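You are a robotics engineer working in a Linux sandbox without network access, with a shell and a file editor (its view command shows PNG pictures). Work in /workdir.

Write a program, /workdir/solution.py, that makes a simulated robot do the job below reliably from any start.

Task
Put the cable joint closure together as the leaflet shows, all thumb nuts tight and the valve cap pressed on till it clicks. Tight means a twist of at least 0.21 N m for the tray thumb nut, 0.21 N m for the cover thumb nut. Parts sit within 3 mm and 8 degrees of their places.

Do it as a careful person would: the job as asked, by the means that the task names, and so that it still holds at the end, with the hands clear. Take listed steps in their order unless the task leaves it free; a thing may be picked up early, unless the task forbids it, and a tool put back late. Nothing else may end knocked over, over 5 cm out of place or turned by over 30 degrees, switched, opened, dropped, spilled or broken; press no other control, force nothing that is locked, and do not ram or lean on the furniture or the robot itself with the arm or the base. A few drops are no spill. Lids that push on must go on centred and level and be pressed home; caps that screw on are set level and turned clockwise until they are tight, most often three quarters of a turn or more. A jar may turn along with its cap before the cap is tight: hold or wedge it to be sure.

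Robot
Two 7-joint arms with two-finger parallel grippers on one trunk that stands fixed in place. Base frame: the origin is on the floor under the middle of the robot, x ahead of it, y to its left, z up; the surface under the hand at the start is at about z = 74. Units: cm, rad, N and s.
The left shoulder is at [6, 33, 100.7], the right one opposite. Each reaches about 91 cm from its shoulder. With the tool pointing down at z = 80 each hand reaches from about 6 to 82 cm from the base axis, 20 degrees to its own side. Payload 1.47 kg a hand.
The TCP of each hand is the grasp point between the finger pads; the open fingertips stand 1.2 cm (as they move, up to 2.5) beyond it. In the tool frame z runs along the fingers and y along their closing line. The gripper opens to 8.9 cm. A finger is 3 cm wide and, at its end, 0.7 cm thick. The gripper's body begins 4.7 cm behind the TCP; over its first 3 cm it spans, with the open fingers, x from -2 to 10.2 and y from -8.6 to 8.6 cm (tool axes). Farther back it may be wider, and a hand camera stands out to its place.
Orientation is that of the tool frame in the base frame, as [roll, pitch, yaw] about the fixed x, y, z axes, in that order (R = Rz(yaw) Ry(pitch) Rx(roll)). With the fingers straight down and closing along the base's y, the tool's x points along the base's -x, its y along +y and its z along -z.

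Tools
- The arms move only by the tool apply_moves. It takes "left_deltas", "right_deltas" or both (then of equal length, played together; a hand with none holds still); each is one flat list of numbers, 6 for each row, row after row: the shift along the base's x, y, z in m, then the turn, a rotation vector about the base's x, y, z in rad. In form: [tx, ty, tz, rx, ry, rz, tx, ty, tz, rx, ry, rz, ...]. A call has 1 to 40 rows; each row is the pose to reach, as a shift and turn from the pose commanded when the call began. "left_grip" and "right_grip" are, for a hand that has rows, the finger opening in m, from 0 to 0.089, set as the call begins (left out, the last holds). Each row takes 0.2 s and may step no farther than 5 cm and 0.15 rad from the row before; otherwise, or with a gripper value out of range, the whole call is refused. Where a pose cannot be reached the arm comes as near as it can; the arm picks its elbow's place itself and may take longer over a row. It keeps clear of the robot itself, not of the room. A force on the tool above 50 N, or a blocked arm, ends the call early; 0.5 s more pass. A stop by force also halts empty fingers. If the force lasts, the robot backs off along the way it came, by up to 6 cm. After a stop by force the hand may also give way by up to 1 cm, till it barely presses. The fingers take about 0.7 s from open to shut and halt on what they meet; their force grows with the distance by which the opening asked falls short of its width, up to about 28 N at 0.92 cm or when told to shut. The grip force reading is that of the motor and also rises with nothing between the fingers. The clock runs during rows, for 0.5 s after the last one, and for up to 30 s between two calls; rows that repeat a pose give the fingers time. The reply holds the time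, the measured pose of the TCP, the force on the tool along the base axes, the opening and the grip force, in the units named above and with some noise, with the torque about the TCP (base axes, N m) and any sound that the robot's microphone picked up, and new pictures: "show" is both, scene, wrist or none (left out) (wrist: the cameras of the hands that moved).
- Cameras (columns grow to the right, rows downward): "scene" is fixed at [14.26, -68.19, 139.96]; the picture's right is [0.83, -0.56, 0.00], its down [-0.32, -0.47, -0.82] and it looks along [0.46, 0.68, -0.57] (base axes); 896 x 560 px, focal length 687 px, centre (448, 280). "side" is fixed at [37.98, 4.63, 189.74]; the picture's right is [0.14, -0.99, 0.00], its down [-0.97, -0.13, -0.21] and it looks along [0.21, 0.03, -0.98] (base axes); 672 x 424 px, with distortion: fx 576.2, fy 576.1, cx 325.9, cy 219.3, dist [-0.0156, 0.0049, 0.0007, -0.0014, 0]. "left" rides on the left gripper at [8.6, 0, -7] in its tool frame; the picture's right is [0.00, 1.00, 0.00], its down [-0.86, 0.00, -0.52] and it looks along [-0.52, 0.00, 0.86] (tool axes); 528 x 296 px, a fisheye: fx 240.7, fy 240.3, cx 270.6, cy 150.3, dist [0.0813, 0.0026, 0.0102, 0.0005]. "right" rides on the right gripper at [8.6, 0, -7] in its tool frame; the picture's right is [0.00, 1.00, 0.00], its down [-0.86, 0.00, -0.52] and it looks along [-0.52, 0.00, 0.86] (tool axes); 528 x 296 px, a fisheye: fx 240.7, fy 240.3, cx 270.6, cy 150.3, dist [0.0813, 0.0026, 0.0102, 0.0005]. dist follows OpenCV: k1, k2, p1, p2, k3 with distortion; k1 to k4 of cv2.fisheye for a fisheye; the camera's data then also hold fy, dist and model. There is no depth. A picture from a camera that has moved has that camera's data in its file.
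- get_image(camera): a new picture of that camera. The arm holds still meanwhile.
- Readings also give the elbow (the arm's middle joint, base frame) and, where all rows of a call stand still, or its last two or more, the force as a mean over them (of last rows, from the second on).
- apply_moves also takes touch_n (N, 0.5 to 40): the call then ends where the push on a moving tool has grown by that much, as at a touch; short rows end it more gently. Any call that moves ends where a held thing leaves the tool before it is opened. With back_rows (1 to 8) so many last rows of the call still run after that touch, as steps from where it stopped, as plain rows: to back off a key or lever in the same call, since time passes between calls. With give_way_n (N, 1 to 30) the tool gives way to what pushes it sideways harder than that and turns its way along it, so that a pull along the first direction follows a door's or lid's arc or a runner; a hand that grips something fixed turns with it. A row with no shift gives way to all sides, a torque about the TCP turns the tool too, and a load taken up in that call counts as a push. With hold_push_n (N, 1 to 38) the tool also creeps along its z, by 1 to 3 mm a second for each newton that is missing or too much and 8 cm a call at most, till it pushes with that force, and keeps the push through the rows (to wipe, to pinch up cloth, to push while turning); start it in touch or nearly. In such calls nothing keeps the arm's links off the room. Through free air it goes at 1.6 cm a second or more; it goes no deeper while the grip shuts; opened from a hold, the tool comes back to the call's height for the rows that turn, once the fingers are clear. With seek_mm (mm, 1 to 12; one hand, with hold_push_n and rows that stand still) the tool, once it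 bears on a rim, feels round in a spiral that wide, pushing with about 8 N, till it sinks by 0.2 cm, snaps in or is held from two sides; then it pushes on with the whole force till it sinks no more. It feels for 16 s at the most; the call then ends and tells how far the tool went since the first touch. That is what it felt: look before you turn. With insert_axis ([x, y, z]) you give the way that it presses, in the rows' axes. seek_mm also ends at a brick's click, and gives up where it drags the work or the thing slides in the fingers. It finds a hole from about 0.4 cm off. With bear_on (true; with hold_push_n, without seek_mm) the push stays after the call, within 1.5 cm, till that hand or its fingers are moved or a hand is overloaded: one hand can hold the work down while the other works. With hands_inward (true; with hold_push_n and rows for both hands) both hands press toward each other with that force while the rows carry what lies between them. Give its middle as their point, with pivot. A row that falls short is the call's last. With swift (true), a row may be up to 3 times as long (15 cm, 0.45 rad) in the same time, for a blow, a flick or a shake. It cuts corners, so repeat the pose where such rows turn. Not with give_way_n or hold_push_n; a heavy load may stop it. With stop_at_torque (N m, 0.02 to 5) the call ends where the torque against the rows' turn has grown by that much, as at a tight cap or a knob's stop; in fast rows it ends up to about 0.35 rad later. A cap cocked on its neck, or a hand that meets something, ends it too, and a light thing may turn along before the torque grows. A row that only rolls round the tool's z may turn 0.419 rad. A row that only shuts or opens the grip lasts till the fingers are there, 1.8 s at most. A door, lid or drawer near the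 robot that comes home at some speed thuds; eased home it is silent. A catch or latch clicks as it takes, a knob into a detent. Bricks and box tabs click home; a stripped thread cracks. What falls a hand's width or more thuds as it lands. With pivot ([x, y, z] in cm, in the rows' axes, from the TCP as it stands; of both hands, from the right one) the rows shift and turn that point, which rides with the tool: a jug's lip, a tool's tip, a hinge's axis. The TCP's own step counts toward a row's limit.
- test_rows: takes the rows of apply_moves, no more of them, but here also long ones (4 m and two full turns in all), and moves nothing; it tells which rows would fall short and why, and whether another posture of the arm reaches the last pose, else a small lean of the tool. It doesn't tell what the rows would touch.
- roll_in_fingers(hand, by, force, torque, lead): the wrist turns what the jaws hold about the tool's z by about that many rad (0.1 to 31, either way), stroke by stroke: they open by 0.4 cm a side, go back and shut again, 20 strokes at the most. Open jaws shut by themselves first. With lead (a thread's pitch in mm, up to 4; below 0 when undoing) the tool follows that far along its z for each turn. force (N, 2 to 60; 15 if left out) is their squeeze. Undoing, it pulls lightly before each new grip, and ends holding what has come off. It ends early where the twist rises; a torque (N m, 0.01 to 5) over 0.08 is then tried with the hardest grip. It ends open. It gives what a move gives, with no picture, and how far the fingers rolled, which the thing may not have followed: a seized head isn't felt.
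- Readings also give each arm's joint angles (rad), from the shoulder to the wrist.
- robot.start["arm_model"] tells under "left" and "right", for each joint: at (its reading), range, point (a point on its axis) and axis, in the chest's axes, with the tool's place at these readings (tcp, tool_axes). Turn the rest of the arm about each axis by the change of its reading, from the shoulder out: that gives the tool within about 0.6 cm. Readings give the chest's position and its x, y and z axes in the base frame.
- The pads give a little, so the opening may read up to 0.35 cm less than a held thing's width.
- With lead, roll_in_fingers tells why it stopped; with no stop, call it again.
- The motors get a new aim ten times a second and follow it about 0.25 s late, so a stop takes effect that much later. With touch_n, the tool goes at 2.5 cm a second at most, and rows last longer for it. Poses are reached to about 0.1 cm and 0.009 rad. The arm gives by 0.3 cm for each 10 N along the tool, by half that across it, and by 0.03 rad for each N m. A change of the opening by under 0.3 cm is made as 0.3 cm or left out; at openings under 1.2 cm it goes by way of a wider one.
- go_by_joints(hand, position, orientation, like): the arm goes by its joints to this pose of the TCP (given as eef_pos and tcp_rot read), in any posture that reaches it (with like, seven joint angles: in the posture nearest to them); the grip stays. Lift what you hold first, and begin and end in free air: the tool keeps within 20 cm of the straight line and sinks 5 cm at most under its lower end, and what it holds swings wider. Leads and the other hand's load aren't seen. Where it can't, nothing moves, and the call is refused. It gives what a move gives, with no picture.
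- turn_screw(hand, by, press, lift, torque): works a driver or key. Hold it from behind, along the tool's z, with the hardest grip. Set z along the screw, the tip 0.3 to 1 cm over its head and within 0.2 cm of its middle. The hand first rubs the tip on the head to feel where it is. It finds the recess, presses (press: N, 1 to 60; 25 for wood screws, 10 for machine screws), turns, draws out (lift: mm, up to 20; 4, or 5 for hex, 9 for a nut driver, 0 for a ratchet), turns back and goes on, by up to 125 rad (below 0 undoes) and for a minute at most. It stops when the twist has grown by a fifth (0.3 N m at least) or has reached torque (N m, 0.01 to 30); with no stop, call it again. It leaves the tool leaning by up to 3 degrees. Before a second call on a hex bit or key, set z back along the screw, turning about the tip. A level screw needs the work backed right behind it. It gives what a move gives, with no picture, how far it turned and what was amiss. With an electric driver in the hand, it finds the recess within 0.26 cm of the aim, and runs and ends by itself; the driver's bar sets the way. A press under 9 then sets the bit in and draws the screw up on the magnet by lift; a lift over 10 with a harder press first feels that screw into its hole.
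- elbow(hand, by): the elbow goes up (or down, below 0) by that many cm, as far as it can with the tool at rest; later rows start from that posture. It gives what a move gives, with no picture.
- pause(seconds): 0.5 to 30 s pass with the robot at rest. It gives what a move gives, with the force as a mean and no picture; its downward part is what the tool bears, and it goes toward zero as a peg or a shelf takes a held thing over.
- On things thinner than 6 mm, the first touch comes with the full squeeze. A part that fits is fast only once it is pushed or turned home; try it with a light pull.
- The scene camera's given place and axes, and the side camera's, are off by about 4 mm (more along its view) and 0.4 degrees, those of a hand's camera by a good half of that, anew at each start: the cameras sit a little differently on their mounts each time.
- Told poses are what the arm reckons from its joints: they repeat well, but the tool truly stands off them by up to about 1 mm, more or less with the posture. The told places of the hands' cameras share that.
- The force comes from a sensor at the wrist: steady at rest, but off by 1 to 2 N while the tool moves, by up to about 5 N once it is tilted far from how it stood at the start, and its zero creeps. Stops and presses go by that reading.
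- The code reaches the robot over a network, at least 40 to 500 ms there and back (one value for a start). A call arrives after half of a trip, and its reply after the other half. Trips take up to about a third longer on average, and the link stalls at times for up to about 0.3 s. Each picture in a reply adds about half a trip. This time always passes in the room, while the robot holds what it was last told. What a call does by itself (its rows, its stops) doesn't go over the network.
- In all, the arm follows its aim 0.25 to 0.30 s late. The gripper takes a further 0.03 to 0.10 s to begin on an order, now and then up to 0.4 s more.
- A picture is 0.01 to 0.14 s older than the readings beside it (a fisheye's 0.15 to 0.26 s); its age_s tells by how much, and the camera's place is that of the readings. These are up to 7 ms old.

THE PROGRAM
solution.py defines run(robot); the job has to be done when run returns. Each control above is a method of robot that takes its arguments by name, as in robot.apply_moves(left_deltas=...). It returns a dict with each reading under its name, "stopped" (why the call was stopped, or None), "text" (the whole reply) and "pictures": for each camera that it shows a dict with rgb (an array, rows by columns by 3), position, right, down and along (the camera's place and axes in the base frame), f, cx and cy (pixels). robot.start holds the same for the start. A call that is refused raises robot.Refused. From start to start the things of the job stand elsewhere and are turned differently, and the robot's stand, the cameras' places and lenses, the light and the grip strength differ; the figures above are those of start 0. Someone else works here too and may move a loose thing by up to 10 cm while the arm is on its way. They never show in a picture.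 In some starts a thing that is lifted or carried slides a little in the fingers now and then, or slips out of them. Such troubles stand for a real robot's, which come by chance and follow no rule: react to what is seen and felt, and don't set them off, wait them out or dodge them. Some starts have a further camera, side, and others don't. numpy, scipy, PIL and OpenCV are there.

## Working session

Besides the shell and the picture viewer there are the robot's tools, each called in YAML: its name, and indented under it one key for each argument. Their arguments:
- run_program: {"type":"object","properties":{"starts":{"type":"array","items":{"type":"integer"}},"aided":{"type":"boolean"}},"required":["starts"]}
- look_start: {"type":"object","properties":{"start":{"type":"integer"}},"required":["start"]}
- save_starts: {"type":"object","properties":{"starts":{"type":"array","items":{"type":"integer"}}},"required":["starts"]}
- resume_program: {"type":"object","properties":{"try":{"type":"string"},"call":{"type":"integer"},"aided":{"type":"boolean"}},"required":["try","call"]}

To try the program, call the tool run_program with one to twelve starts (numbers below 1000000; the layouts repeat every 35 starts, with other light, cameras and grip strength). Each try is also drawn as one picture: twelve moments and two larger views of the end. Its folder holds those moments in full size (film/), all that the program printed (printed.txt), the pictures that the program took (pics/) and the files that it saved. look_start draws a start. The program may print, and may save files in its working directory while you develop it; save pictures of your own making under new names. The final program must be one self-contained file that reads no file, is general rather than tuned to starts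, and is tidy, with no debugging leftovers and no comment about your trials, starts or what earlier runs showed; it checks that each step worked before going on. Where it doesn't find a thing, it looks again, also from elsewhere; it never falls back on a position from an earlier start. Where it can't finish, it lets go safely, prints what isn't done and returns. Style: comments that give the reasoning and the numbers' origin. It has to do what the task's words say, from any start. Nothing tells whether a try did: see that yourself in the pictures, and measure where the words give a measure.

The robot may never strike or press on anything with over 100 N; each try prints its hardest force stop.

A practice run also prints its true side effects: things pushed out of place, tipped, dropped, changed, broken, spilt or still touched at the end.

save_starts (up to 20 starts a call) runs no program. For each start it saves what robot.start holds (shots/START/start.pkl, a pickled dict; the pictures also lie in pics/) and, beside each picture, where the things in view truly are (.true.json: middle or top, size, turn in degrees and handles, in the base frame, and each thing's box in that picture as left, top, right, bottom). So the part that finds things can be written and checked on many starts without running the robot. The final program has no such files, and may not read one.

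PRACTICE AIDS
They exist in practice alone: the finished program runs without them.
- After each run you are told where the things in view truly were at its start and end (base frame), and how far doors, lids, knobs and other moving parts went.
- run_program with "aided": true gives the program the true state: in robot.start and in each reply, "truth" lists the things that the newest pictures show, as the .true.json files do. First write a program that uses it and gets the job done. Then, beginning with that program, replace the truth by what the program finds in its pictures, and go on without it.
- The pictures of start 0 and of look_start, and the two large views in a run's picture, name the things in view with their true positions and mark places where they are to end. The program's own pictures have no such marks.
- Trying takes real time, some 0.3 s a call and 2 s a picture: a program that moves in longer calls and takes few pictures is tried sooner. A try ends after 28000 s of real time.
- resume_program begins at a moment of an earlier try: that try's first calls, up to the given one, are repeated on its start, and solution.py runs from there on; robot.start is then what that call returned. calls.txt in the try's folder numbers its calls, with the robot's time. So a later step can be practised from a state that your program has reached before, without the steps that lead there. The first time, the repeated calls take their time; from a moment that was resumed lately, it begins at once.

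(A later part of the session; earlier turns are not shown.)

```bash
cd /workdir && wc -l src/*.py && cp -r src /tmp/src_c7 && cat src/h_job.py
```

```text
   95 src/a_geo.py
  197 src/b_shape.py
  226 src/c_parts.py
  127 src/d_view.py
  316 src/e_find.py
  196 src/f_arm.py
  185 src/g_plan.py
  647 src/h_job.py
 1989 total
# ------------------------------------------------------------------------------------------------
# The bench: what lies where, and getting about over it
# ------------------------------------------------------------------------------------------------

AREA = ((26, -72), (100, 64))   # the part of the bench that the two arms cover
# Large and vivid things come first: once found, they rule out false finds in and on them.
WANTED = {SHELL: 1, COVER: 1, BLUE_TRAY: 1, ORANGE_TRAY: 2, GREEN_TRAY: 1, LID: 1, LINK: 1,
          LEAFLET: 1, CARTRIDGE: 1, RED_SEAL: 2, COVER_NUT: 5, CAP: 1, GREY_SEAL: 2}


class Bench:
    """Keeps track of the things, and moves the hands between them."""

    def __init__(self, robot):
        self.robot, self.troubles = robot, (Setback, robot.Refused)
        self.arms = [Arm(robot, "left"), Arm(robot, "right")]
        self.things = []
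        self.at_first = [], []              # the first views, and the parts as they lay in them
        # Searches take turns between two sets of places, so that a second one sees something new.
        self.lookouts = itertools.cycle([rectangle(both(12), both(8)),
                                         [(-13, 0), (0, -13), (13, 0), (0, 13)]])
        self.clutter = np.zeros((0, 3))     # points of the bench where nothing may be stood

    def all(self, kind):
        return [thing for thing in self.things if thing.kind is kind]

    @property
    def shell(self):
        return self.all(SHELL)[0]

    def park(self, arm):
        rest = flat(44, 50 * arm.side, TABLE + 24) @ DOWN
        if gap(arm.aim, rest) > 2:
            self.travel(arm, rest, arm.move)

    def route(self, arm, goal):
        """Waypoints up, across and down; across bends toward the shoulder to miss the leaflet."""
        ends = [arm.within_reach(raised(tool, max(0, CRUISE - tool[2, 3])))
                for tool in (arm.aim, goal)]
        hand = hand_points(WIDE_OPEN)[::3]
        for back in (0, 8, 16):
            bends = [nudged(end, (-back, 0, 0)) for end in ends if back and end[0, 3] > 60]
            waypoints = [ends[0], *bends, ends[1], goal]
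            rooms = [clearance(carry(row, hand), solids(self.all(LEAFLET)))
                     for row in arm.path(waypoints, 4, 0.3)]
            if min(rooms) >= min(1.5, rooms[0], rooms[-1]):
                break
        return waypoints

    def travel(self, arm, goal, go, **options):
        """Take a hand to a pose in free air, by the arm's move or look."""
        goal = arm.within_reach(goal)
        if not arm.holding:
            arm.straighten()
        try:
            return go(*self.route(arm, goal), step=6, swift=True, **options)
        except Slipped:
            raise
        except Setback:
            arm.unfold()    # the arm cannot get there from the posture it was in
            return go(*self.route(arm, goal), **options)

    def look_from(self, arm, tool, **options):
        """A view from this tool pose, once the other arm is out of the way."""
        for other in self.arms:
            if other is not arm:
                self.park(other)
        return self.travel(arm, tool, arm.look, **options)

    def look_down(self, arm, x, y, height):
        """A view from this place; leaning the tool by 0.45 rad points the camera nearly down."""
        tool = DOWN @ frame(turn=(0, 0.45, 0))
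        tool[:3, 3] = (x, y, TABLE + height) - carry(tool, arm.camera.mount[:3, 3])
        return self.look_from(arm, tool, opening=None if arm.holding else WIDE_OPEN)

    def look_around(self, pose):
        """Four views of the surroundings of a pose, far enough apart to see behind the shell."""
        x, y = np.clip(pose[:2, 3], (46, -50), (72, 50))
        return [self.look_down(self.nearest_arm(pose), x + dx, y + dy, 29)
                for dx, dy in next(self.lookouts)]

    def look_closely(self, thing, pose):
        """Views of a thing from three sides, as near as it and the things around it allow."""
        arm, shape, blockers = self.nearest_arm(pose), thing.kind.shape, solids(self.things, thing)
        above = np.r_[carry(pose, shape.middle)[:2], carry(pose, shape.points)[:, 2].max() + 3.5]
        hand, views = hand_points(WIDE_OPEN), []
        for yaw in (-2.1, 0, 2.1):
            tools = (arm.within_reach(raised(flat(*above, arm.bearing(pose) + yaw) @ DOWN, height))
                     for height in np.arange(shape.radius - 1, 30))
            for tool in tools:
                if clearance(carry(tool, hand), blockers) > 1.5:
                    views.append(self.look_from(arm, tool, opening=WIDE_OPEN))
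                    break
        return views

    def sweep(self, second=False):
        """Views of the whole bench; a second sweep is lower and looks from between the first's."""
        places = [(50, 41), (78, 41), (78, 13), (50, 13)]
        if second:
            places = [(42, 52), (64, 52), (82, 30), (64, 27), (74, 3), (56, 3), (38, 3), (40, 27)]
        return [self.look_down(arm, x, y * arm.side, 27 if second else 36)
                for arm in self.arms for x, y in places]

    def circle_shell(self):
        """Views that differ only by a turn of the wrist: they show the tool's true axis."""
        views = []
        for arm in self.arms[::-1]:
            tool = flat(*self.shell.pose[:2, 3], CRUISE + 3, arm.bearing(self.shell.pose)) @ DOWN
            while arm.slack(tool) < 1:
                tool = tool @ flat(x=-0.5)
            views += [self.look_from(arm, tool @ flat(yaw=yaw)) for yaw in (-2.1, 0, 2.1)]
        return views

    def calibrate(self, views):
        """Find the shell and calibrate both cameras on it; returns the views, or None."""
        self.things = []
        if not self.gather(views, [SHELL], SEEN):
            return None
        shell, close = self.shell, self.circle_shell()
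        score, pose = follow(SHELL.shape, shell.pose, close[-1:], [])
        note("still", score, pose)
        if score < SEEN:
            return None     # it was moved meanwhile
        for _ in range(2):
            for arm in self.arms:
                own = [view for view in views + close if view.camera is arm.camera]
                shell.pose = calibrate(arm.camera, SHELL.shape, shell.pose,
                                       best_views(own, SHELL.shape, shell.pose, 6))
                note("calib", arm.hand, shell.pose, arm.camera.mount[:3, 3], arm.camera.centre, arm.camera.focal)
            note("ends", [round(float(edge_match(SHELL.shape, p, close, [])), 3) for p in likenesses(SHELL, shell.pose)])
            # Only the cartridge ring and the earth pins tell its ends apart.
            shell.pose = max(likenesses(SHELL, shell.pose),
                             key=lambda pose: edge_match(SHELL.shape, pose, close, []))
        shell.seat = np.eye(4)
        return views + close

    def gather(self, views, kinds, least):
        """Add those things of these kinds that are still missing; returns whether all are there."""
        for kind in kinds:
            missing, blockers = WANTED[kind] - len(self.all(kind)), solids(self.things)
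            if missing:
                note("search", kind.name)
                found = search_bench(kind.shape, TABLE + kind.stand, views, blockers, AREA, missing)
                poses = distinct(kind.shape, found, blockers, least)
                self.things += [Thing(kind, pose) for pose in poses[:missing]]
        return all(len(self.all(kind)) == WANTED[kind] for kind in kinds)

    def survey(self):
        """Find every part, looking again from elsewhere if one does not show."""
        views = (self.calibrate([arm.view(self.robot.start) for arm in self.arms] + self.sweep())
                 or self.calibrate(self.sweep(second=True)) or self.calibrate(self.sweep()))
        if not views:
            raise Setback("the shell is nowhere to be seen")
        if not self.gather(views, WANTED, SURE):
            again = self.sweep(second=True)
            views += again
            if not self.gather(again, WANTED, SURE):
                self.gather(views, WANTED, SEEN)
        for dull, vivid in DULLER.items():
            tones = {thing: vividness(vivid.shape, thing.pose, views, solids(self.things, thing))
                     for thing in self.all(vivid)}
            note("tones", np.array(list(tones.values()), float))
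            if len(tones) == WANTED[vivid] or min(tones.values(), default=1) < VIVID:
                min(tones, key=tones.get).kind = dull
        self.at_first = views, solids(self.things)
        # All that is neither mat nor a part is clutter, and so is the rack under the lid.
        points = grid(*(np.arange(low - 4, high, 1.5) for low, high in zip(*AREA)), [TABLE])
        is_mat = colour_share(points, "mat", views, []) > 0.15
        self.clutter = points[~is_mat & (self.room(points, *self.all(LID)) > 1.5)]
        # The next workplace has a leaflet too: at the back, from 11 cm beyond the mat's right edge.
        edge = np.percentile(points[is_mat, 1], 1)
        self.things.append(Thing(LEAFLET, flat(66, edge - 11 - LEAFLET.shape.high[1], TABLE)))

    def room(self, points, *but):
        """How far each point is from the nearest known thing."""
        return np.min([shape.box_distance(carry(inverse(pose), points))
                       for shape, pose in solids(self.things, *but)], axis=0)

    def free_spot(self, thing, seat, arm):
        """A place on the bare mat with room for the hand, in easy reach of the arms concerned."""
        points = grid(np.arange(30, 72, 1.5), np.arange(-50, 50, 1.5), [TABLE + 0.5])
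        room = np.minimum(self.room(points, thing), cKDTree(self.clutter).query(points)[0] + 1)
        room -= np.hypot(*thing.kind.shape.high[:2])
        cost = np.maximum(0, 6 - room) ** 2
        cost += 0.02 * np.linalg.norm(points - thing.pose[:3, 3], axis=1)
        for user in (arm, self.nearest_arm(seat)):
            away = np.linalg.norm(points[:, :2] - user.shoulder[:2], axis=1)
            cost += 0.1 * np.maximum(0, abs(away - 51) - 11) ** 2
        return points[cost.argmin(), :2]

    def nearest_arm(self, pose):
        return min(self.arms, key=lambda arm: np.linalg.norm(arm.shoulder - pose[:3, 3]))

    def track(self, thing, views, freedom=ON_BENCH):
        """Bring a thing's pose up to date; returns whether it is still about where it was."""
        blockers = solids(self.things, thing)
        score, pose = follow(thing.kind.shape, thing.pose, views, blockers, freedom)
        note("track", thing.kind.name, score, pose, pose[:3, 3] - thing.pose[:3, 3])
        if score > SEEN:
            thing.pose = pose
        return score > SEEN

    def track_work(self, views):
        """Measure the shell, or the cover once that hides it; returns whether it had stayed put.

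        After a real move, one view may show it at a wrong place along its length.  So it is then
        sought afresh, and also if no view is given.
        """
        work = [thing for thing in self.things if thing.seat is not None]
        base = next((thing for thing in work if thing.kind is COVER), self.shell)
        shape, last, loose = base.kind.shape, base.pose, solids(self.things, *work)
        score, pose = follow(shape, last, views, solids(self.things, base), NEAR_BENCH)
        note("track", base.kind.name, score, pose, pose[:3, 3] - last[:3, 3])
        stayed = score > SEEN and abs(carry(pose - last, shape.points)).max() < 0.8
        if not stayed:
            views = self.look_around(last)
            found = search_bench(shape, last[2, 3], views, loose, surroundings(last))
            poses = distinct(shape, found, [], SEEN)
            if not poses:
                raise Setback("the shell is nowhere to be seen")
            pose = min(likenesses(base.kind, poses[0]), key=lambda pose: angle_between(pose, last))
        for thing in work:
            thing.pose = pose @ inverse(base.seat) @ thing.seat
        return stayed

    def find_again(self, thing):
        """Look for a thing that was moved or has fallen: at its last place, around it, all over."""
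        last = landed(thing.kind.shape, thing.pose, solids(self.things, thing))
        if not (self.find_at(thing, last, [])
                or self.find_in(thing, self.look_around(last), surroundings(last))
                or self.find_in(thing, self.sweep(second=True), AREA)):
            raise Setback("it is nowhere to be seen")

    def find_in(self, thing, views, area):
        return any(self.find_at(thing, rough, views)
                   for rough in self.sightings(thing, views, area)[:4])

    def find_at(self, thing, rough, views):
        """Look closely at what may be a thing; returns whether it was."""
        kind, shape, blockers = thing.kind, thing.kind.shape, solids(self.things, thing)
        close = best_views(self.look_closely(thing, rough) + views, shape, rough)
        score, pose = fit_fallen(shape, carry(rough, shape.heart), close, blockers, [rough])
        note("close", score, pose)
        if not distinct(shape, [(score, pose)], alike(shape, blockers), SURE):
            return False
        if kind in (DULLER.values() if vividness(shape, pose, close, blockers) < VIVID else DULLER):
            return False
        # The lid is a plain plate: whichever face is up is its top.
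        thing.pose = rolled(shape, pose, 2 * (kind is LID and pose[2, 2] < 0))
        note("found again", kind.name, thing.pose)
        return True

    def sightings(self, thing, views, area):
        """Rough poses of what may be a thing, the likeliest first."""
        shape, blockers = thing.kind.shape, solids(self.things, thing)
        first_views, parts = self.at_first

        def is_new(spot):
            """Whether this is not something else of the same colour, that lay here all along."""
            points = spot + grid(*[np.linspace(-0.3, 0.3, 4) * shape.radius] * 2, [0])
            then, now = (colour_share(points, shape.colour, *seen).mean()
                         for seen in ((first_views, parts), (views, blockers)))
            return then < 0.6 * now or clearance(spot[None], alike(shape, parts)) < 1.5

        spots = likely_spots(shape, views, blockers, area, TABLE + np.arange(0.8, 12, 0.8))
        found = [fit_fallen(shape, spot, views, blockers)
                 for spot in itertools.islice(filter(is_new, spots), 6)]
        upright = search_bench(shape, TABLE + thing.kind.stand, views, blockers, area)
        # As a last resort it may have stood there all along, and have been overlooked.
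        found += [fit for fit in upright if area is AREA or is_new(carry(fit[1], shape.heart))]
        return distinct(shape, found, alike(shape, blockers), 0.35)


def alike(shape, blockers):
    """Those of the (shape, pose) pairs that could be taken for this shape."""
< truncated lines 286-371 >
...) and done):
            raise Setback("it is not home yet")
        return True

    def plan_for(self, thing):
        """Cost and plan of the best next move with a thing."""
        bench, kind, pose, seat = self.bench, self.kind, thing.pose, self.target
        blockers = solids(bench.things, thing)

        def tried(tool):
            return sum(gap(tool, other) < 1.5 and angle_between(tool, other) < 0.4
                       for other in self.failed)

        def best(options):
            options = [(cost + 3 * tried(pose @ plan.pick), plan) for cost, plan in options]
            return cheapest(options, pose, blockers)

        direct = best(fitting_options(bench.arms, kind, pose, seat))
        if direct[0] < 5:
            return direct
        cost, plan = best(option for arm in bench.arms for option in staging_options(
            arm, bench.arms, kind, pose, seat, bench.free_spot(thing, seat, arm), blockers))
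        return min(direct, (cost + 2, plan), key=first)

    def approach(self):
        """Come up to the part, measuring it from 10 cm and again from just above it."""
        bench, thing = self.bench, self.thing
        just_found, self.lost = self.lost, True
        plan = self.plan_for(thing)[1]
        if plan is None:
            raise Setback("no hand can get at it")
        self.plan, tool = plan, thing.pose @ plan.pick
        note("PLAN", self.kind.name, 0.0, plan.arm.hand, plan.fits, plan.air, thing.pose, thing.pose @ plan.grasp, plan.goal @ plan.grasp, plan.width, plan.goal)
        if self.kind is COVER and plan.fits:
            self.hover_until_work_seen()    # once it is held, the cover hides the shell
        self.failed.append(tool)            # until the part is in the fingers
        far = bench.look_from(self.arm, tool @ flat(z=-10), opening=plan.width + 2 * plan.air)
        # A part in a corner may hardly show from here; then the search's measure has to do.
        if bench.track(thing, [far]) or just_found:
            near = self.arm.look(thing.pose @ plan.pick @ flat(z=-3.2), step=2.5, touch_n=6)
            seen = bench.track(thing, [near]) and bench.track(thing, [far, near], NEAR_BENCH)
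            if seen or just_found:
                self.lost = False
                return
        raise Setback("it is not where it was")

    def take(self):
        """Bring the fingers round the part and close them."""
        arm, plan, tool = self.arm, self.plan, self.thing.pose @ self.plan.pick
        self.tare = arm.force[2]
        arm.move(tool @ flat(z=-2.7), tool, step=0.5, touch_n=4)
        # The pads give by up to 0.35 cm.  Merely to be stood elsewhere, it may be held less well.
        leeway = 0.3 if plan.fits else 0.6
        if np.linalg.norm(arm.pose[:3, 3] - tool[:3, 3]) < leeway:
            arm.grip(0)
            note("gripped", arm.opening - plan.width, arm.pose[:3, 3] - tool[:3, 3])
            if -0.1 - leeway < arm.opening - plan.width < leeway and arm.opening > SHUT:
                # Closing centres the part between the fingers; along the other axes it stays put.
                plan.grasp = plan.grasp @ frame(carry(inverse(tool), arm.pose[:3, 3]) * (1, 0, 1))
                arm.holding = True
                self.failed.pop()
                return
            arm.grip(max(plan.width, arm.opening) + 2 * plan.air)
        self.lost = True
        arm.move(arm.within_reach(tool @ flat(z=-8)))
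        raise Setback("the fingers did not close on it")

    def started(self):
        """Whether the held part is in its slot, or on its pins, posts or stud.

        To get this low beside them instead, it would have to be a centimetre or more off.
        """
        return gap(self.held, self.target) < 0.9 and self.height < self.kind.lead - 0.2

    def way_out(self):
        """The least shift that brings the held part out from under the shell's flange."""
        points = carry(self.held, self.kind.shape.points)
        blockers = solids(self.bench.things, self.thing)
        return min(level_shifts(4, 4), key=lambda shift: (
            hindrance(points + shift, (0, 0, -1), blockers, 0.3) > 1, np.linalg.norm(shift)))

    def lift(self):
        """Lift the part, unless it brings more along: the cover weighs 4 N, the rest under 1 N."""
        arm, start = self.arm, self.arm.aim
        at_work = SHELL.shape.box_distance((inverse(self.bench.shell.pose) @ self.held)[:3, 3]) < 2
        if at_work and underside(self.kind.shape, self.held) < TABLE + 0.4:
            start = nudged(start, self.way_out())
        for height in (1.2, 4) if at_work else (4,):
            arm.move(arm.within_reach(raised(start, height)), step=1.5)
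            note("load", self.tare - arm.force[2])
            if self.tare - arm.force[2] > (7 if self.kind is COVER else 3):
                arm.move(start, step=1)
                self.looks_seated(self.release())
                raise Setback("it is stuck")

    def hover(self):
        """Go to above the part's goal and look."""
        if self.holding and self.arm.pose[2, 3] < CRUISE - 1:
            self.lift()
        tool = self.plan.goal @ self.plan.grasp
        if self.plan.fits and self.kind.shape.radius > 5:
            # A tray hides the middle of the shell; from 2 cm farther on, two studs show beside it.
            tool[:2, 3] = self.plan.goal[:2, 3] + 2 * tool[:2, 0]
        return self.bench.look_from(self.arm, raised(tool, max(3, CRUISE - tool[2, 3])))

    def follow_work(self, *views):
        """Bring the shell's pose and the goal up to date; returns False if it had to be sought."""
        if self.kind is COVER and gap(self.thing.pose, self.target) < 8:
            return True     # the cover hides it
        relative = inverse(self.bench.shell.pose) @ self.plan.goal
        stayed = self.bench.track_work(views)
        self.plan.goal = self.bench.shell.pose @ relative
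        return stayed

    def hover_until_work_seen(self):
        """Measure the work, and the part if it is held, from above its seat; returns the view."""
        for _ in range(3):
            view = self.hover()
            if self.holding and not self.measure_grasp(view):
                raise Setback("it has slid in the fingers")
            if self.follow_work(view):
                return view
        raise Setback("the shell is not where it was")

    def measure_grasp(self, view):
        """Correct the grasp from a view of the held part; returns whether it has stayed put."""
        arm, shape, held = self.arm, self.kind.shape, self.held
        if arm.opening < SHUT:
            raise Slipped
        if abs(arm.opening - self.plan.width) > 0.6:    # it has swung round
            self.plan.width, self.lost = arm.opening, True
            return False
        # It can slide along the tool's x and z, and turn about its y.  From where the camera
        # is these look much alike, so the fit with all three is used only for a plain slide.
        level, free = (refine(shape, held, [view], [], freedom, (12, 8, 5, 3, 2), arm.pose[:3, :3])
                       for freedom in np.array([(0.2, 0, 0, 0, 0, 0), (0.2, 0.03, 0.2, 0, 0.1, 0)]))
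        note("inhand", self.kind.name, ((level - held)[:3, 3] @ arm.pose[:3, :3])[0], (free - held)[:3, 3] @ arm.pose[:3, :3], (turn_between(held, free) @ arm.pose[:3, :3])[1], *[edge_match(shape, p, [view], []) for p in (held, level, free)])
        gain = edge_match(shape, free, [view], []) - edge_match(shape, level, [view], [])
        turned = angle_between(held, free) > 0.14
        steady = gap(level, held) < 0.3 and gain < (0.05 if turned else 0.25)
        self.thing.pose = nudged(held, 0.6 * (level - held)[:3, 3]) if steady else free
        self.plan.grasp = inverse(self.thing.pose) @ arm.pose
        return steady

    def put_aside(self):
        """Stand the held part on a free spot, to take it afresh."""
        bench, plan, blockers = self.bench, self.plan, solids(self.bench.things, self.thing)
        if not plan.fits:
            bench.clutter = np.vstack([bench.clutter, plan.goal[:3, 3]])    # that spot was no good
        spot = bench.free_spot(self.thing, self.target, self.arm)
        goals = [stood_at(spot, yaw, plan.goal, self.kind, plan)[0] for yaw in CLOCK]
        plan.fits = False
        plan.goal = min(goals, key=lambda goal: self.arm.strain(goal @ plan.grasp)
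                        + crowding(goal @ plan.grasp, plan.width + 2 * SNUG, blockers))
        self.put_down()

    def put_down(self):
        self.measure_grasp(self.hover())
        goal, tool = self.plan.goal, self.plan.goal @ self.plan.grasp
        # One that has swung round in the fingers may hang lower than is known.
        if self.arm.feel(raised(tool, -0.5)) > 1.5 and not self.lost:
            raise Setback("something lies where it was to be stood")
        self.release()
        self.thing.pose = raised(goal, TABLE - underside(self.kind.shape, goal))

    def release(self):
        """Open a little, draw the fingers out and look back at the part."""
        arm, self.thing.pose = self.arm, self.held
        arm.grip(self.plan.width + 2 * SNUG)
        arm.holding = False
        return arm.look(arm.within_reach(arm.aim @ flat(z=-7)), step=2.5)

    def insert(self):
        """Lower the part toward its seat, feeling round for the way in if it lands on a rim."""
        arm, kind, self.sounds = self.arm, self.kind, ""
        for again in (False, True):
            if again:
                self.lift()
                self.follow_work()
            view, goal = self.hover_until_work_seen(), self.plan.goal
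            if kind is COVER_NUT:
                # The cover has a millimetre of play on the studs, so the stud itself is the mark.
                goal = refine(STUD, goal, [view], solids([self.thing]),
                              np.array([0.1, 0.1, 0, 0, 0, 0]), (3, 2, 1.5))
                note("stud", goal[:3, 3] - self.plan.goal[:3, 3], edge_match(STUD, goal, [view], solids([self.thing])))
            tool = goal @ self.plan.grasp
            arm.move(raised(tool, kind.lead + 1.2), raised(tool, kind.lead + 0.8), step=2.5)
            arm.feel(raised(tool, -0.3))
            note("touch", kind.name, arm.pose[:3, 3] - tool[:3, 3])
            # A chamfer needs only a steady push.  The search comes last, for if the part
            # is in after all, it drags the shell about.
            for search in ({}, {"seek_mm": 3}):
                if not self.started():
                    arm.push(min(kind.push, 10), **search)
                    note("seek" if search else "push", kind.name, arm.pose[:3, 3] - tool[:3, 3])
            if self.started():
                return
        raise Setback("it did not go in")

    def press(self):
        """Push the part home; returns whether it got there, and the cap with a click."""
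        arm, push = self.arm, self.kind.push
        for _ in range(6):
            before = self.height
            self.sounds += arm.push(push)["text"]
            note("pressed", self.kind.name, (self.held - self.target)[:3, 3], arm.force)
            if before - self.height < 0.1 or (self.height < 0.2 and arm.force[2] > 0.75 * push):
                break
        if self.kind is CAP:
            return "snap" in self.sounds or "click" in self.sounds
        return self.height < 0.3

    def tighten(self):
        """Run the nut down and twist it tight; returns whether the wrist felt enough twist."""
        arm, width = self.arm, self.plan.width
        arm.screw(arm.wound + WRIST_RANGE, step=0.3, hold_push_n=4)     # a push catches the thread
        place, lowest = arm.pose[:3, 3].copy(), arm.pose[2, 3] - self.height

        def wind_back(to):
            place[2] = max(place[2], lowest)
            arm.screw(min(arm.wound - to, -0.5), place - arm.aim[:3, 3], opening=width + 1.0)

        # It takes six turns, or seven strokes.  Half the grip is enough, and lets the nut run true.
        for _ in range(12):
            wind_back(WRIST_RANGE)
            stroke = arm.wound + WRIST_RANGE
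            place[2] -= PITCH * stroke / (2 * np.pi)
            if arm.screw(stroke, (0, 0, -PITCH * stroke / (2 * np.pi)), opening=width - 0.45,
                         anchored=True, stop_at_torque=0.1)["stopped"]:
                wind_back(1.0)
                if self.twist_tight():
                    return True
            if arm.opening < width - 0.3:
                raise Slipped
        return False

    def twist_tight(self):
        """Turn in small steps with the hardest grip, reading the twist at rest after each.

        It grows by about 0.4 N m a radian and a reading scatters by 0.04 N m, so two readings have
        to be a third above what is asked.  A weak grip slips round the nut before that; then three
        readings that are a tenth above have to do.
        """
        arm, asked = self.arm, self.kind.twist
        zero, twists = arm.torque[2], [0, 0]
        for _ in range(30):
            arm.screw(0.07, opening=0, anchored=True)
            twists.append(arm.torque[2] - zero)
            if sorted(twists)[-2] > 1.33 * asked:
                break
        note("twist", np.array(twists[2:]))
        twists.sort()
        return twists[-2] > 1.33 * asked or twists[-3] > 1.1 * asked

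    def looks_seated(self, view):
        """Whether the picture shows the part within the task's 3 mm and 8 degrees of its seat."""
        self.lost = True
        if not self.follow_work(view):
            view = self.bench.look_from(self.arm, self.plan.goal @ self.plan.grasp @ flat(z=-7))
            if not self.follow_work(view):
                return False
        goal, blockers = self.plan.goal, solids(self.bench.things, self.thing)
        # One view tells little about depth, but in its seat the part is free only in height.
        in_seat, as_left = (best_fit(self.kind.shape, [guess], [view], blockers,
                                     np.array([0.05, 0.05, 0.5, 0.01, 0.01, 0.02]))
                            for guess in (goal, self.thing.pose))
        score, pose = as_left if as_left[0] > in_seat[0] + 0.1 else in_seat
        note("seated", self.kind.name, score, carry(inverse(self.bench.shell.pose), pose[:3, 3]) - self.seat[:3, 3], turn_between(goal, pose))
        if score > SEEN:
            self.lost, self.thing.pose = False, pose
        turn = tilt(pose) if self.kind.shape.is_round else angle_between(goal, pose)
        return score > SEEN and np.linalg.norm((pose - goal)[:3, 3]) < 0.3 and turn < np.radians(8)


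def run(robot):
    bench, todo = Bench(robot), list(STEPS)
    try:
        bench.survey()
        while todo:
            Step(bench, *todo[0]).run()
            todo.pop(0)
    except bench.troubles as trouble:
        print("Stopped: %s." % trouble)
        print("Not fitted: %s." % ", ".join(kind.name for kind, _ in todo))
    for arm in bench.arms:
        with suppress(*bench.troubles):
            bench.park(arm)
```

```bash
cd /workdir && cat src/f_arm.py src/g_plan.py
```

```text
# ------------------------------------------------------------------------------------------------
# Arms
# ------------------------------------------------------------------------------------------------

DOWN = frame(turn=(np.pi, 0, 0))    # fingers down, camera on the +x side
WRIST_RANGE = 2.7                   # the last joint stops at 3.05 rad either way
MAX_LEAN = 1.1                      # leaning farther brings the hand's body down on the bench
WIDE_OPEN, SHUT = 8.9, 0.1          # empty fingers read 0, and 0.25 or more on the lid's edge


class Setback(Exception):
    """Something went wrong that another attempt may mend."""


class Slipped(Setback):
    """The part is no longer between the fingers."""

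    def __init__(self):
        super().__init__("it slipped out of the fingers")


def lean_and_yaw(tool):
    """A tool pose as a yaw of the downward tool, then a lean about a level axis."""
    lean = unit(np.array([tool[1, 2], -tool[0, 2], 0])) * (np.pi - tilt(tool))
    upright = frame(turn=-lean) @ tool
    return lean, np.arctan2(upright[1, 0], upright[0, 0])


class Arm:
    """One arm: its latest readings, what it can reach, and straight moves between poses."""

    def __init__(self, robot, hand):
        self.robot, self.hand = robot, hand
        chest = frame(robot.start["chest position"])
        chest[:3, :3] = np.array(robot.start["chest axes"]).T
        self.shoulder = carry(chest, robot.start["arm_model"][hand]["point"][0])
        self.side = np.sign(self.shoulder[1])
        self.read(robot.start)
        self.aim = self.pose    # the commanded pose, from which all rows count
        self.camera = Camera(robot.start["pictures"][hand], self.pose)
        self.holding = False

    def read(self, reply):
        value = {key[len(self.hand) + 1:]: reply[key] for key in reply if key.startswith(self.hand)}
        turn = Rotation.from_euler("xyz", value["tcp_rot"])
        self.pose = frame(value["eef_pos"], turn.as_rotvec())
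        self.opening = value["width"]
        self.force = np.array(value["contact_force"])
        self.torque = np.array(value["wrist_torque"])
        self.joints = np.array(value["joint angles"])
        # How far the wrist is wound anticlockwise from having the camera away from the shoulder.
        self.wound = self.joints[6] * self.side
        return reply

    def view(self, reply):
        return View(reply["pictures"][self.hand]["rgb"], self.camera, self.pose, self.opening)

    def bearing(self, tool):
        x, y = tool[:2, 3] - self.shoulder[:2]
        return np.arctan2(y, x)

    def slack(self, tool):
        """How much farther the arm could stretch.

        From the arm model: the wrist lies 24.7 cm behind the TCP and 7.6 cm off the tool's axis,
        and gets 64.9 cm from the shoulder; the last half centimetre is left unused.
        """
        x, y, z = carry(inverse(tool), self.shoulder)
        return 64.4 - np.hypot(z + 24.7, np.hypot(x, y) - 7.6)

    def outward(self, pose):
        """How much of a pose's z points away from the shoulder."""
        return pose[:2, 2] @ unit(pose[:2, 3] - self.shoulder[:2])

    def winding(self, tool):
        """How far the wrist would be wound with the tool in this pose."""
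        return wrap(lean_and_yaw(tool)[1] - self.bearing(tool))

    def strain(self, tool):
        """A cost for holding the tool so, and for backing off from there: inf is impossible."""
        lean, wound, slack = np.pi - tilt(tool), abs(self.winding(tool)), self.slack(tool)
        if slack < 0 or lean > MAX_LEAN or wound > WRIST_RANGE:
            return np.inf
        # The nearer the hand, the steeper the forearm; a tool in line with it makes the wrist flip.
        if not -0.55 < self.outward(tool) < 0.83 - 0.015 * slack:
            return np.inf
        # The wrist gets no nearer than 26 cm to its shoulder, and has to stay ahead of the other.
        if (self.slack(tool @ flat(z=-4)) < -0.5 or self.slack(tool @ flat(z=-10)) > 38
                or carry(tool, (0, 0, -35))[0] < 20):
            return np.inf
        across = max(0, -self.side * self.bearing(tool) - 0.6)
        return 1.8 * lean + 0.4 * lean ** 2 + 0.02 * wound ** 4 + 0.5 * np.exp(-slack / 2) + across

    def within_reach(self, tool):
        """The pose, leaned outward as far as it takes to get there."""
        axis = np.array([np.sin(self.bearing(tool)), -np.cos(self.bearing(tool)), 0])
        while self.slack(tool) < 0 and tilt(tool) > np.pi - MAX_LEAN:
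            tool = nudged(tool, turn=0.02 * axis)
        return tool

    def path(self, waypoints, step, turn_step):
        """Row poses along straight lines; the wrist turns the way that avoids its end stop."""
        here, rows = self.aim, []
        lean, yaw = lean_and_yaw(here)
        unwrapped = self.bearing(here) + self.wound
        yaw = unwrapped + wrap(yaw - unwrapped)
        for there in waypoints:
            new_lean, new_yaw = lean_and_yaw(there)
            nearest = yaw if abs(wrap(new_yaw - yaw)) < 0.3 else self.bearing(there)
            new_yaw = nearest + wrap(new_yaw - nearest)
            shift = there[:3, 3] - here[:3, 3]
            turn = abs(new_yaw - yaw) + np.linalg.norm(new_lean - lean)
            count = max(1, int(np.ceil(max(np.linalg.norm(shift) / step, turn / turn_step))))
            for t in np.arange(1, count + 1) / count:
                rows.append(frame(here[:3, 3] + t * shift, lean + t * (new_lean - lean))
                            @ flat(yaw=yaw + t * (new_yaw - yaw)) @ DOWN)
            here, lean, yaw = there, new_lean, new_yaw
        return rows

    def play(self, rows, opening=None, anchored=False, **options):
        """Send row poses, 40 to a call, and keep track of the commanded pose.

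        No reply tells that pose, so after a stop or a push it is taken from the measured one,
        and put right by later moves unless the hand is then anchored to something fixed.
        """
        if opening is not None:
            options[self.hand + "_grip"] = float(np.clip(opening, 0, WIDE_OPEN)) / 100
        for start in range(0, len(rows), 40):
            some = rows[start:start + 40]
            deltas = [np.r_[(row[:3, 3] - self.aim[:3, 3]) / 100, turn_between(self.aim, row)]
                      for row in some]
            options[self.hand + "_deltas"] = np.concatenate(deltas).tolist()
            reply = self.read(self.robot.apply_moves(**options))
            if reply["stopped"] or "hold_push_n" in options:
                self.aim = self.pose
                if "left the tool" in (reply["stopped"] or ""):
                    raise Slipped
                break
            miss, twist = self.pose[:3, 3] - some[-1][:3, 3], turn_between(some[-1], self.pose)
            error = max(np.linalg.norm(miss), 10 * np.linalg.norm(twist))
            # A miss of under 1.5 mm is mostly the arm's own play; a larger one is in the count.
            trust = 0 if anchored else 0.3 if error < 0.15 else 1
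            self.aim = nudged(some[-1], trust * miss, trust * twist)
            if error > 2.5:     # a hard push leaves up to 1.6 cm in the count
                raise Setback("the %s arm fell short" % self.hand)
        return reply

    def move(self, *waypoints, step=4.5, **options):
        """Go through the waypoints in rows just inside the limits of 5 cm and 0.15 rad."""
        return self.play(self.path(waypoints, step, 0.3 if "swift" in options else 0.14), **options)

    def feel(self, goal, force=4.0, step=0.45):
        """Move gently toward a pose; returns how far short of it the tool met something."""
        stopped = self.move(goal, step=step, touch_n=force)["stopped"]
        return np.linalg.norm(self.pose[:3, 3] - goal[:3, 3]) if stopped else 0.0

    def push(self, force, **options):
        """Press straight down for 1.6 s."""
        return self.play([self.aim] * 8, hold_push_n=force, insert_axis=[0, 0, -1], **options)

    def grip(self, opening):
        return self.move(self.aim, opening=opening)

    def look(self, *waypoints, **options):
        """Move, then take a picture.  Two still rows cover the picture's age and the arm's lag."""
        reply = self.move(*waypoints, waypoints[-1], waypoints[-1], show="wrist", **options)
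        if reply["stopped"]:
            raise Setback("the %s hand met something" % self.hand)
        return self.view(reply)

    def screw(self, angle, shift=(0, 0, 0), step=0.41, **options):
        """Turn clockwise about the tool's axis; the first, still row lets the fingers finish."""
        shares = np.linspace(0, 1, int(np.ceil(abs(angle) / step)) + 1)
        rows = [nudged(self.aim @ flat(yaw=t * angle), t * np.array(shift)) for t in shares]
        return self.play(rows, **options)

    def straighten(self):
        """Bring the elbow back up.  Left to itself it drifts aside until a joint meets its stop."""
        if max(abs(self.joints[[2, 4]])) > 1.8:
            self.unfold()
        elif abs(np.sin(self.joints[1]) * np.sin(self.joints[2])) > 0.3:
            self.read(self.robot.elbow(hand=self.hand, by=30))
            self.aim = self.pose

    def unfold(self):
        """Rise well clear of everything, then go by joints to the plain, elbow-up posture."""
        bearing, height = self.bearing(self.pose), TABLE + 26
        with suppress(Setback):
            self.move(self.within_reach(raised(self.aim, height - self.aim[2, 3])))
        place = self.shoulder[:2] + 48 * np.array([np.cos(bearing), np.sin(bearing)])
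        self.read(self.robot.go_by_joints(
            hand=self.hand, position=[*place, height], orientation=[np.pi, 0, bearing],
            like=[-self.side * bearing, 0, 0, 1.6, 0, 1.5, 0]))
        self.aim = self.pose


# ------------------------------------------------------------------------------------------------
# Choosing grasps
# ------------------------------------------------------------------------------------------------

CRUISE = TABLE + 15.0   # TCP height at which any held part clears the studs, and a nut the valve
TIP_MARGIN = 0.12       # fingertips stay this far above the bench
ROOMY, SNUG = 0.7, 0.3  # air between each finger and the part, before and after holding it
CLOCK = np.arange(12) * np.pi / 6
QUARTER_ROLL = (np.pi / 2, 0, 0)


@dataclass
class Plan:
    """How one arm takes a part, and where to."""
    pick: np.ndarray            # the tool's pose in the part's frame, as the fingers close
    grasp: np.ndarray           # the same once they have squared the part up between them
    width: float
    fits: bool                  # whether it goes to its seat, or only to a better place to take it
    arm: Arm = None
    goal: np.ndarray = None     # the part's pose at the end
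    air: float = ROOMY


def hand_points(opening):
    """Points all over the hand and its camera's bracket, in the tool's frame."""
    points = []
    for low, high in [*gripper_shape(opening).boxes, np.array([(2, -3, -13), (11.5, 3, -5.2)])]:
        counts = np.ceil((high - low) / (0.6 if (high - low).max() < 4 else 1.3)).astype(int) + 1
        block = grid(*map(np.linspace, low, high, counts))
        points.append(block[((block == low) | (block == high)).any(1)])
    return np.vstack(points)


def crowding(tool, opening, blockers):
    """A cost for how close the hand comes to other things; inf if they bar its way in."""
    hand = hand_points(opening)
    points = carry(tool, hand)
    # The hand's model is on the large side, so an overlap of 2 mm is still worth a gentle try.
    if (points[hand[:, 2] < -4.6, 2].min() < TABLE + 0.5
            or hindrance(points, tool[:3, 2], blockers, -0.2) > 0.3):
        return np.inf
    room = clearance(points, blockers)
    return max(0, 1.2 - room) ** 2 + (8 - 20 * room) * (room < 0)


def blindness(tool, blockers):
    """A cost for having other things between the camera and the part, on the last 3 cm in."""
    sight = np.linspace((8.6, 0, -10), (0.7, 0, 0), 15)
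    return 2.0 * (clearance(carry(tool, sight), blockers) < 0.6)


def holds(kind, anyhow):
    """Cost, width and place in the part's frame of each way to hold it, and whether it will do
    for fitting.  The fingers close along the place's y."""
    shape, usual = kind.shape, kind.grips[0][1]
    is_tray = 6 < shape.high[0] < 8
    # A tray that lies far off is taken by its near end, a part in a corner with the fingers' edges.
    offsets = (0, -2.5, 2.5, -5, 5) if is_tray else (0, -1, 1) if anyhow else (0,)
    for offset in offsets:
        cost = 0.02 * offset ** 2 if is_tray else abs(offset)
        for yaw, width in [(yaw, usual) for yaw in CLOCK / 2] if shape.is_round else kind.grips:
            place = flat(z=kind.tip + kind.bite, yaw=yaw) @ flat(offset)
            yield cost + 0.5 * (width != usual), width, place, width == usual
        # By top and underside.  A tray then stands on edge; against a wall, only that edge is free.
        for y in both(2.1) + both(2.7) if is_tray else (0,):
            place = frame((offset, y, shape.middle[2]), QUARTER_ROLL)
            yield cost + (3 if abs(y) > 2.5 else 1), shape.high[2], place, False


def grasps(kind, pose, anyhow=False):
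    """Costs and plans, as yet without arm or goal, of the ways to take a part that lies so.

    The hand may lean about the fingers' closing line.  If any grasp will do, it may also lean
    along that line, as far as both fingers still meet the part.
    """
    floor = max(TABLE + TIP_MARGIN, underside(kind.shape, pose) + min(kind.tip, TIP_MARGIN))
    skews = (0, -1, 1) if anyhow and not kind.shape.is_round else (0,)
    for (cost, width, place, usual), flip, lean, skew in itertools.product(
            holds(kind, anyhow), (0, np.pi), np.arange(-12, 12) * np.pi / 12, skews):
        fits = usual and abs(lean) < (0.01 if kind.twist else 0.3) and not skew
        square = place @ flat(yaw=flip) @ frame(turn=(0, lean, 0)) @ DOWN
        askew = square @ frame(turn=(skew * min(0.4, 1.2 * kind.bite / width), 0, 0))
        tool = pose @ askew
        if tilt(tool) < np.pi - MAX_LEAN or not (fits or anyhow):
            continue
        # A leaning finger reaches lowest with one corner, so that corner is brought to the part.
        tool = tool @ frame((tool[2, 0], 0, kind.bite - finger_length(width)))
        corners = grid(both(1.5), both(width / 2 + 1), [finger_length(width)])
        rise = max(0, floor - carry(tool, corners)[:, 2].min())
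        pick = inverse(pose) @ raised(tool, rise)
        if fits:
            pick = raised(pick, max(0, kind.tip - carry(pick, corners)[:, 2].min()))
        grasp = square @ inverse(askew) @ pick
        yield cost + 4 * abs(skew) + looseness(kind, grasp, width), Plan(pick, grasp, width, fits)


def looseness(kind, grasp, width):
    """A cost for having less than half a square centimetre (10 cells) of a pad on the part."""
    xs, zs = np.linspace(-1.35, 1.35, 10), finger_length(width) - np.arange(0.1, 2, 1 / 6)
    cells = min((kind.shape.distance(carry(grasp, grid(xs, [y], zs))) < 0).sum()
                for y in both(width / 2 - 0.1))
    return max(0, 10 - cells) / 2 if cells > 2 else np.inf


def likenesses(kind, pose):
    """All poses in which the part sits the same as in this one."""
    return [pose @ flat(yaw=yaw) for yaw in (CLOCK if kind.shape.is_round else (0, np.pi))]


def cheapest(options, pose, blockers):
    """Cost and plan of the best of the (cost so far, plan) options, once crowding is counted."""
    best, taking = (np.inf, None), {}
    for cost, plan in sorted(options, key=first):
        if cost >= best[0]:
            break
        if id(plan.pick) not in taking:
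            blind = blindness(pose @ plan.pick, blockers)
            taking[id(plan.pick)] = min(
                (crowding(pose @ plan.pick, plan.width + 2 * air, blockers) + blind + risk, air)
                for air, risk in ((ROOMY, 0), (SNUG, 0.7)))
        extra, plan.air = taking[id(plan.pick)]
        if cost + extra < best[0]:
            cost += extra + crowding(plan.goal @ plan.grasp, plan.width + 2 * SNUG, blockers)
            best = min(best, (cost, plan), key=first)
    return best


def fitting_options(arms, kind, pose, seat):
    """Ways to take a part from where it lies straight to its seat."""
    for (cost, plan), arm in itertools.product(grasps(kind, pose), arms):
        taking = cost + arm.strain(pose @ plan.pick)
        for goal in likenesses(kind, seat) if np.isfinite(taking) else ():
            start, end = arm.winding(pose @ plan.pick), arm.winding(goal @ plan.grasp)
            # A nut needs room for a long first stroke, to catch the thread.
            if not kind.twist or end > 1.0:
                yield (taking + arm.strain(goal @ plan.grasp) + 0.05 * abs(end - start),
                       replace(plan, arm=arm, goal=goal))


def stood_at(spot, yaw, way_up, kind, plan):
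    """A held part's pose when it, or else a fingertip, comes down on the bench; and its drop."""
    pose = nudged(way_up, np.r_[spot, 0] - way_up[:3, 3], (0, 0, yaw))
    corners = carry(pose @ plan.grasp, grid(both(1.5), [0], [finger_length(plan.width)]))
    bottom = underside(kind.shape, pose)
    drop = max(0, bottom - corners[:, 2].min() + TIP_MARGIN / 2)
    return raised(pose, TABLE - bottom + drop), drop


def ways_up(kind, grasp):
    """The ways up in which a part that is held so can be stood."""
    closing = grasp[:3, 1]
    ways = [frame(turn=closing * quarters * np.pi / 2) for quarters in range(4)]
    if abs(closing[2]) > 0.5:
        # With a finger under it, it cannot be laid flat; but from 30 degrees a tray settles flat.
        ways = [frame(turn=QUARTER_ROLL) @ way for way in ways]
        ways += [frame(turn=(roll, 0, 0)) for roll in both(np.pi / 6) if kind.shape.radius > 5]
    return [way for way in ways if tilt(way @ grasp) > np.pi - MAX_LEAN]


def righting_cost(arms, spot, yaw, blockers):
    """How hard it is to get at a part that lies on this spot, with its foot pointing this way."""
    tool = flat(*spot, TABLE + 1.8, yaw) @ frame(turn=(0, -np.pi / 4, 0)) @ DOWN @ flat(z=-2)
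    return min(7, min(arm.strain(tool) for arm in arms) + crowding(tool, 4, blockers))


def staging_options(arm, arms, kind, pose, seat, spot, blockers):
    """Ways for one arm to stand a part on a free spot from which it can be fitted.

    One that is upside down takes two such moves: the first lays it on its side.  One that lies in
    a corner may have to be carried out as it lies.
    """
    fitting = [min([10, *map(first, fitting_options(arms, kind, flat(*spot, TABLE, yaw), seat))])
               for yaw in CLOCK[:1 if kind.shape.is_round else 6]]
    righting = [min(fitting) + righting_cost(arms, spot, yaw, blockers) for yaw in CLOCK]
    for cost, plan in grasps(kind, pose, anyhow=True):
        taking = cost + arm.strain(pose @ plan.pick)
        ways = ways_up(kind, plan.grasp) if np.isfinite(taking) else ()
        for way_up, (index, yaw) in itertools.product(ways, enumerate(CLOCK)):
            goal, drop = stood_at(spot, yaw, way_up, kind, plan)
            foot = round(np.arctan2(-goal[1, 2], -goal[0, 2]) / CLOCK[1])
            onward = righting[foot] if tilt(goal) > 1 else fitting[index % len(fitting)]
            yield (taking + arm.strain(goal @ plan.grasp) + 3 * drop + onward + 3.5 * tilt(goal),
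                   replace(plan, arm=arm, goal=goal, fits=False))
```

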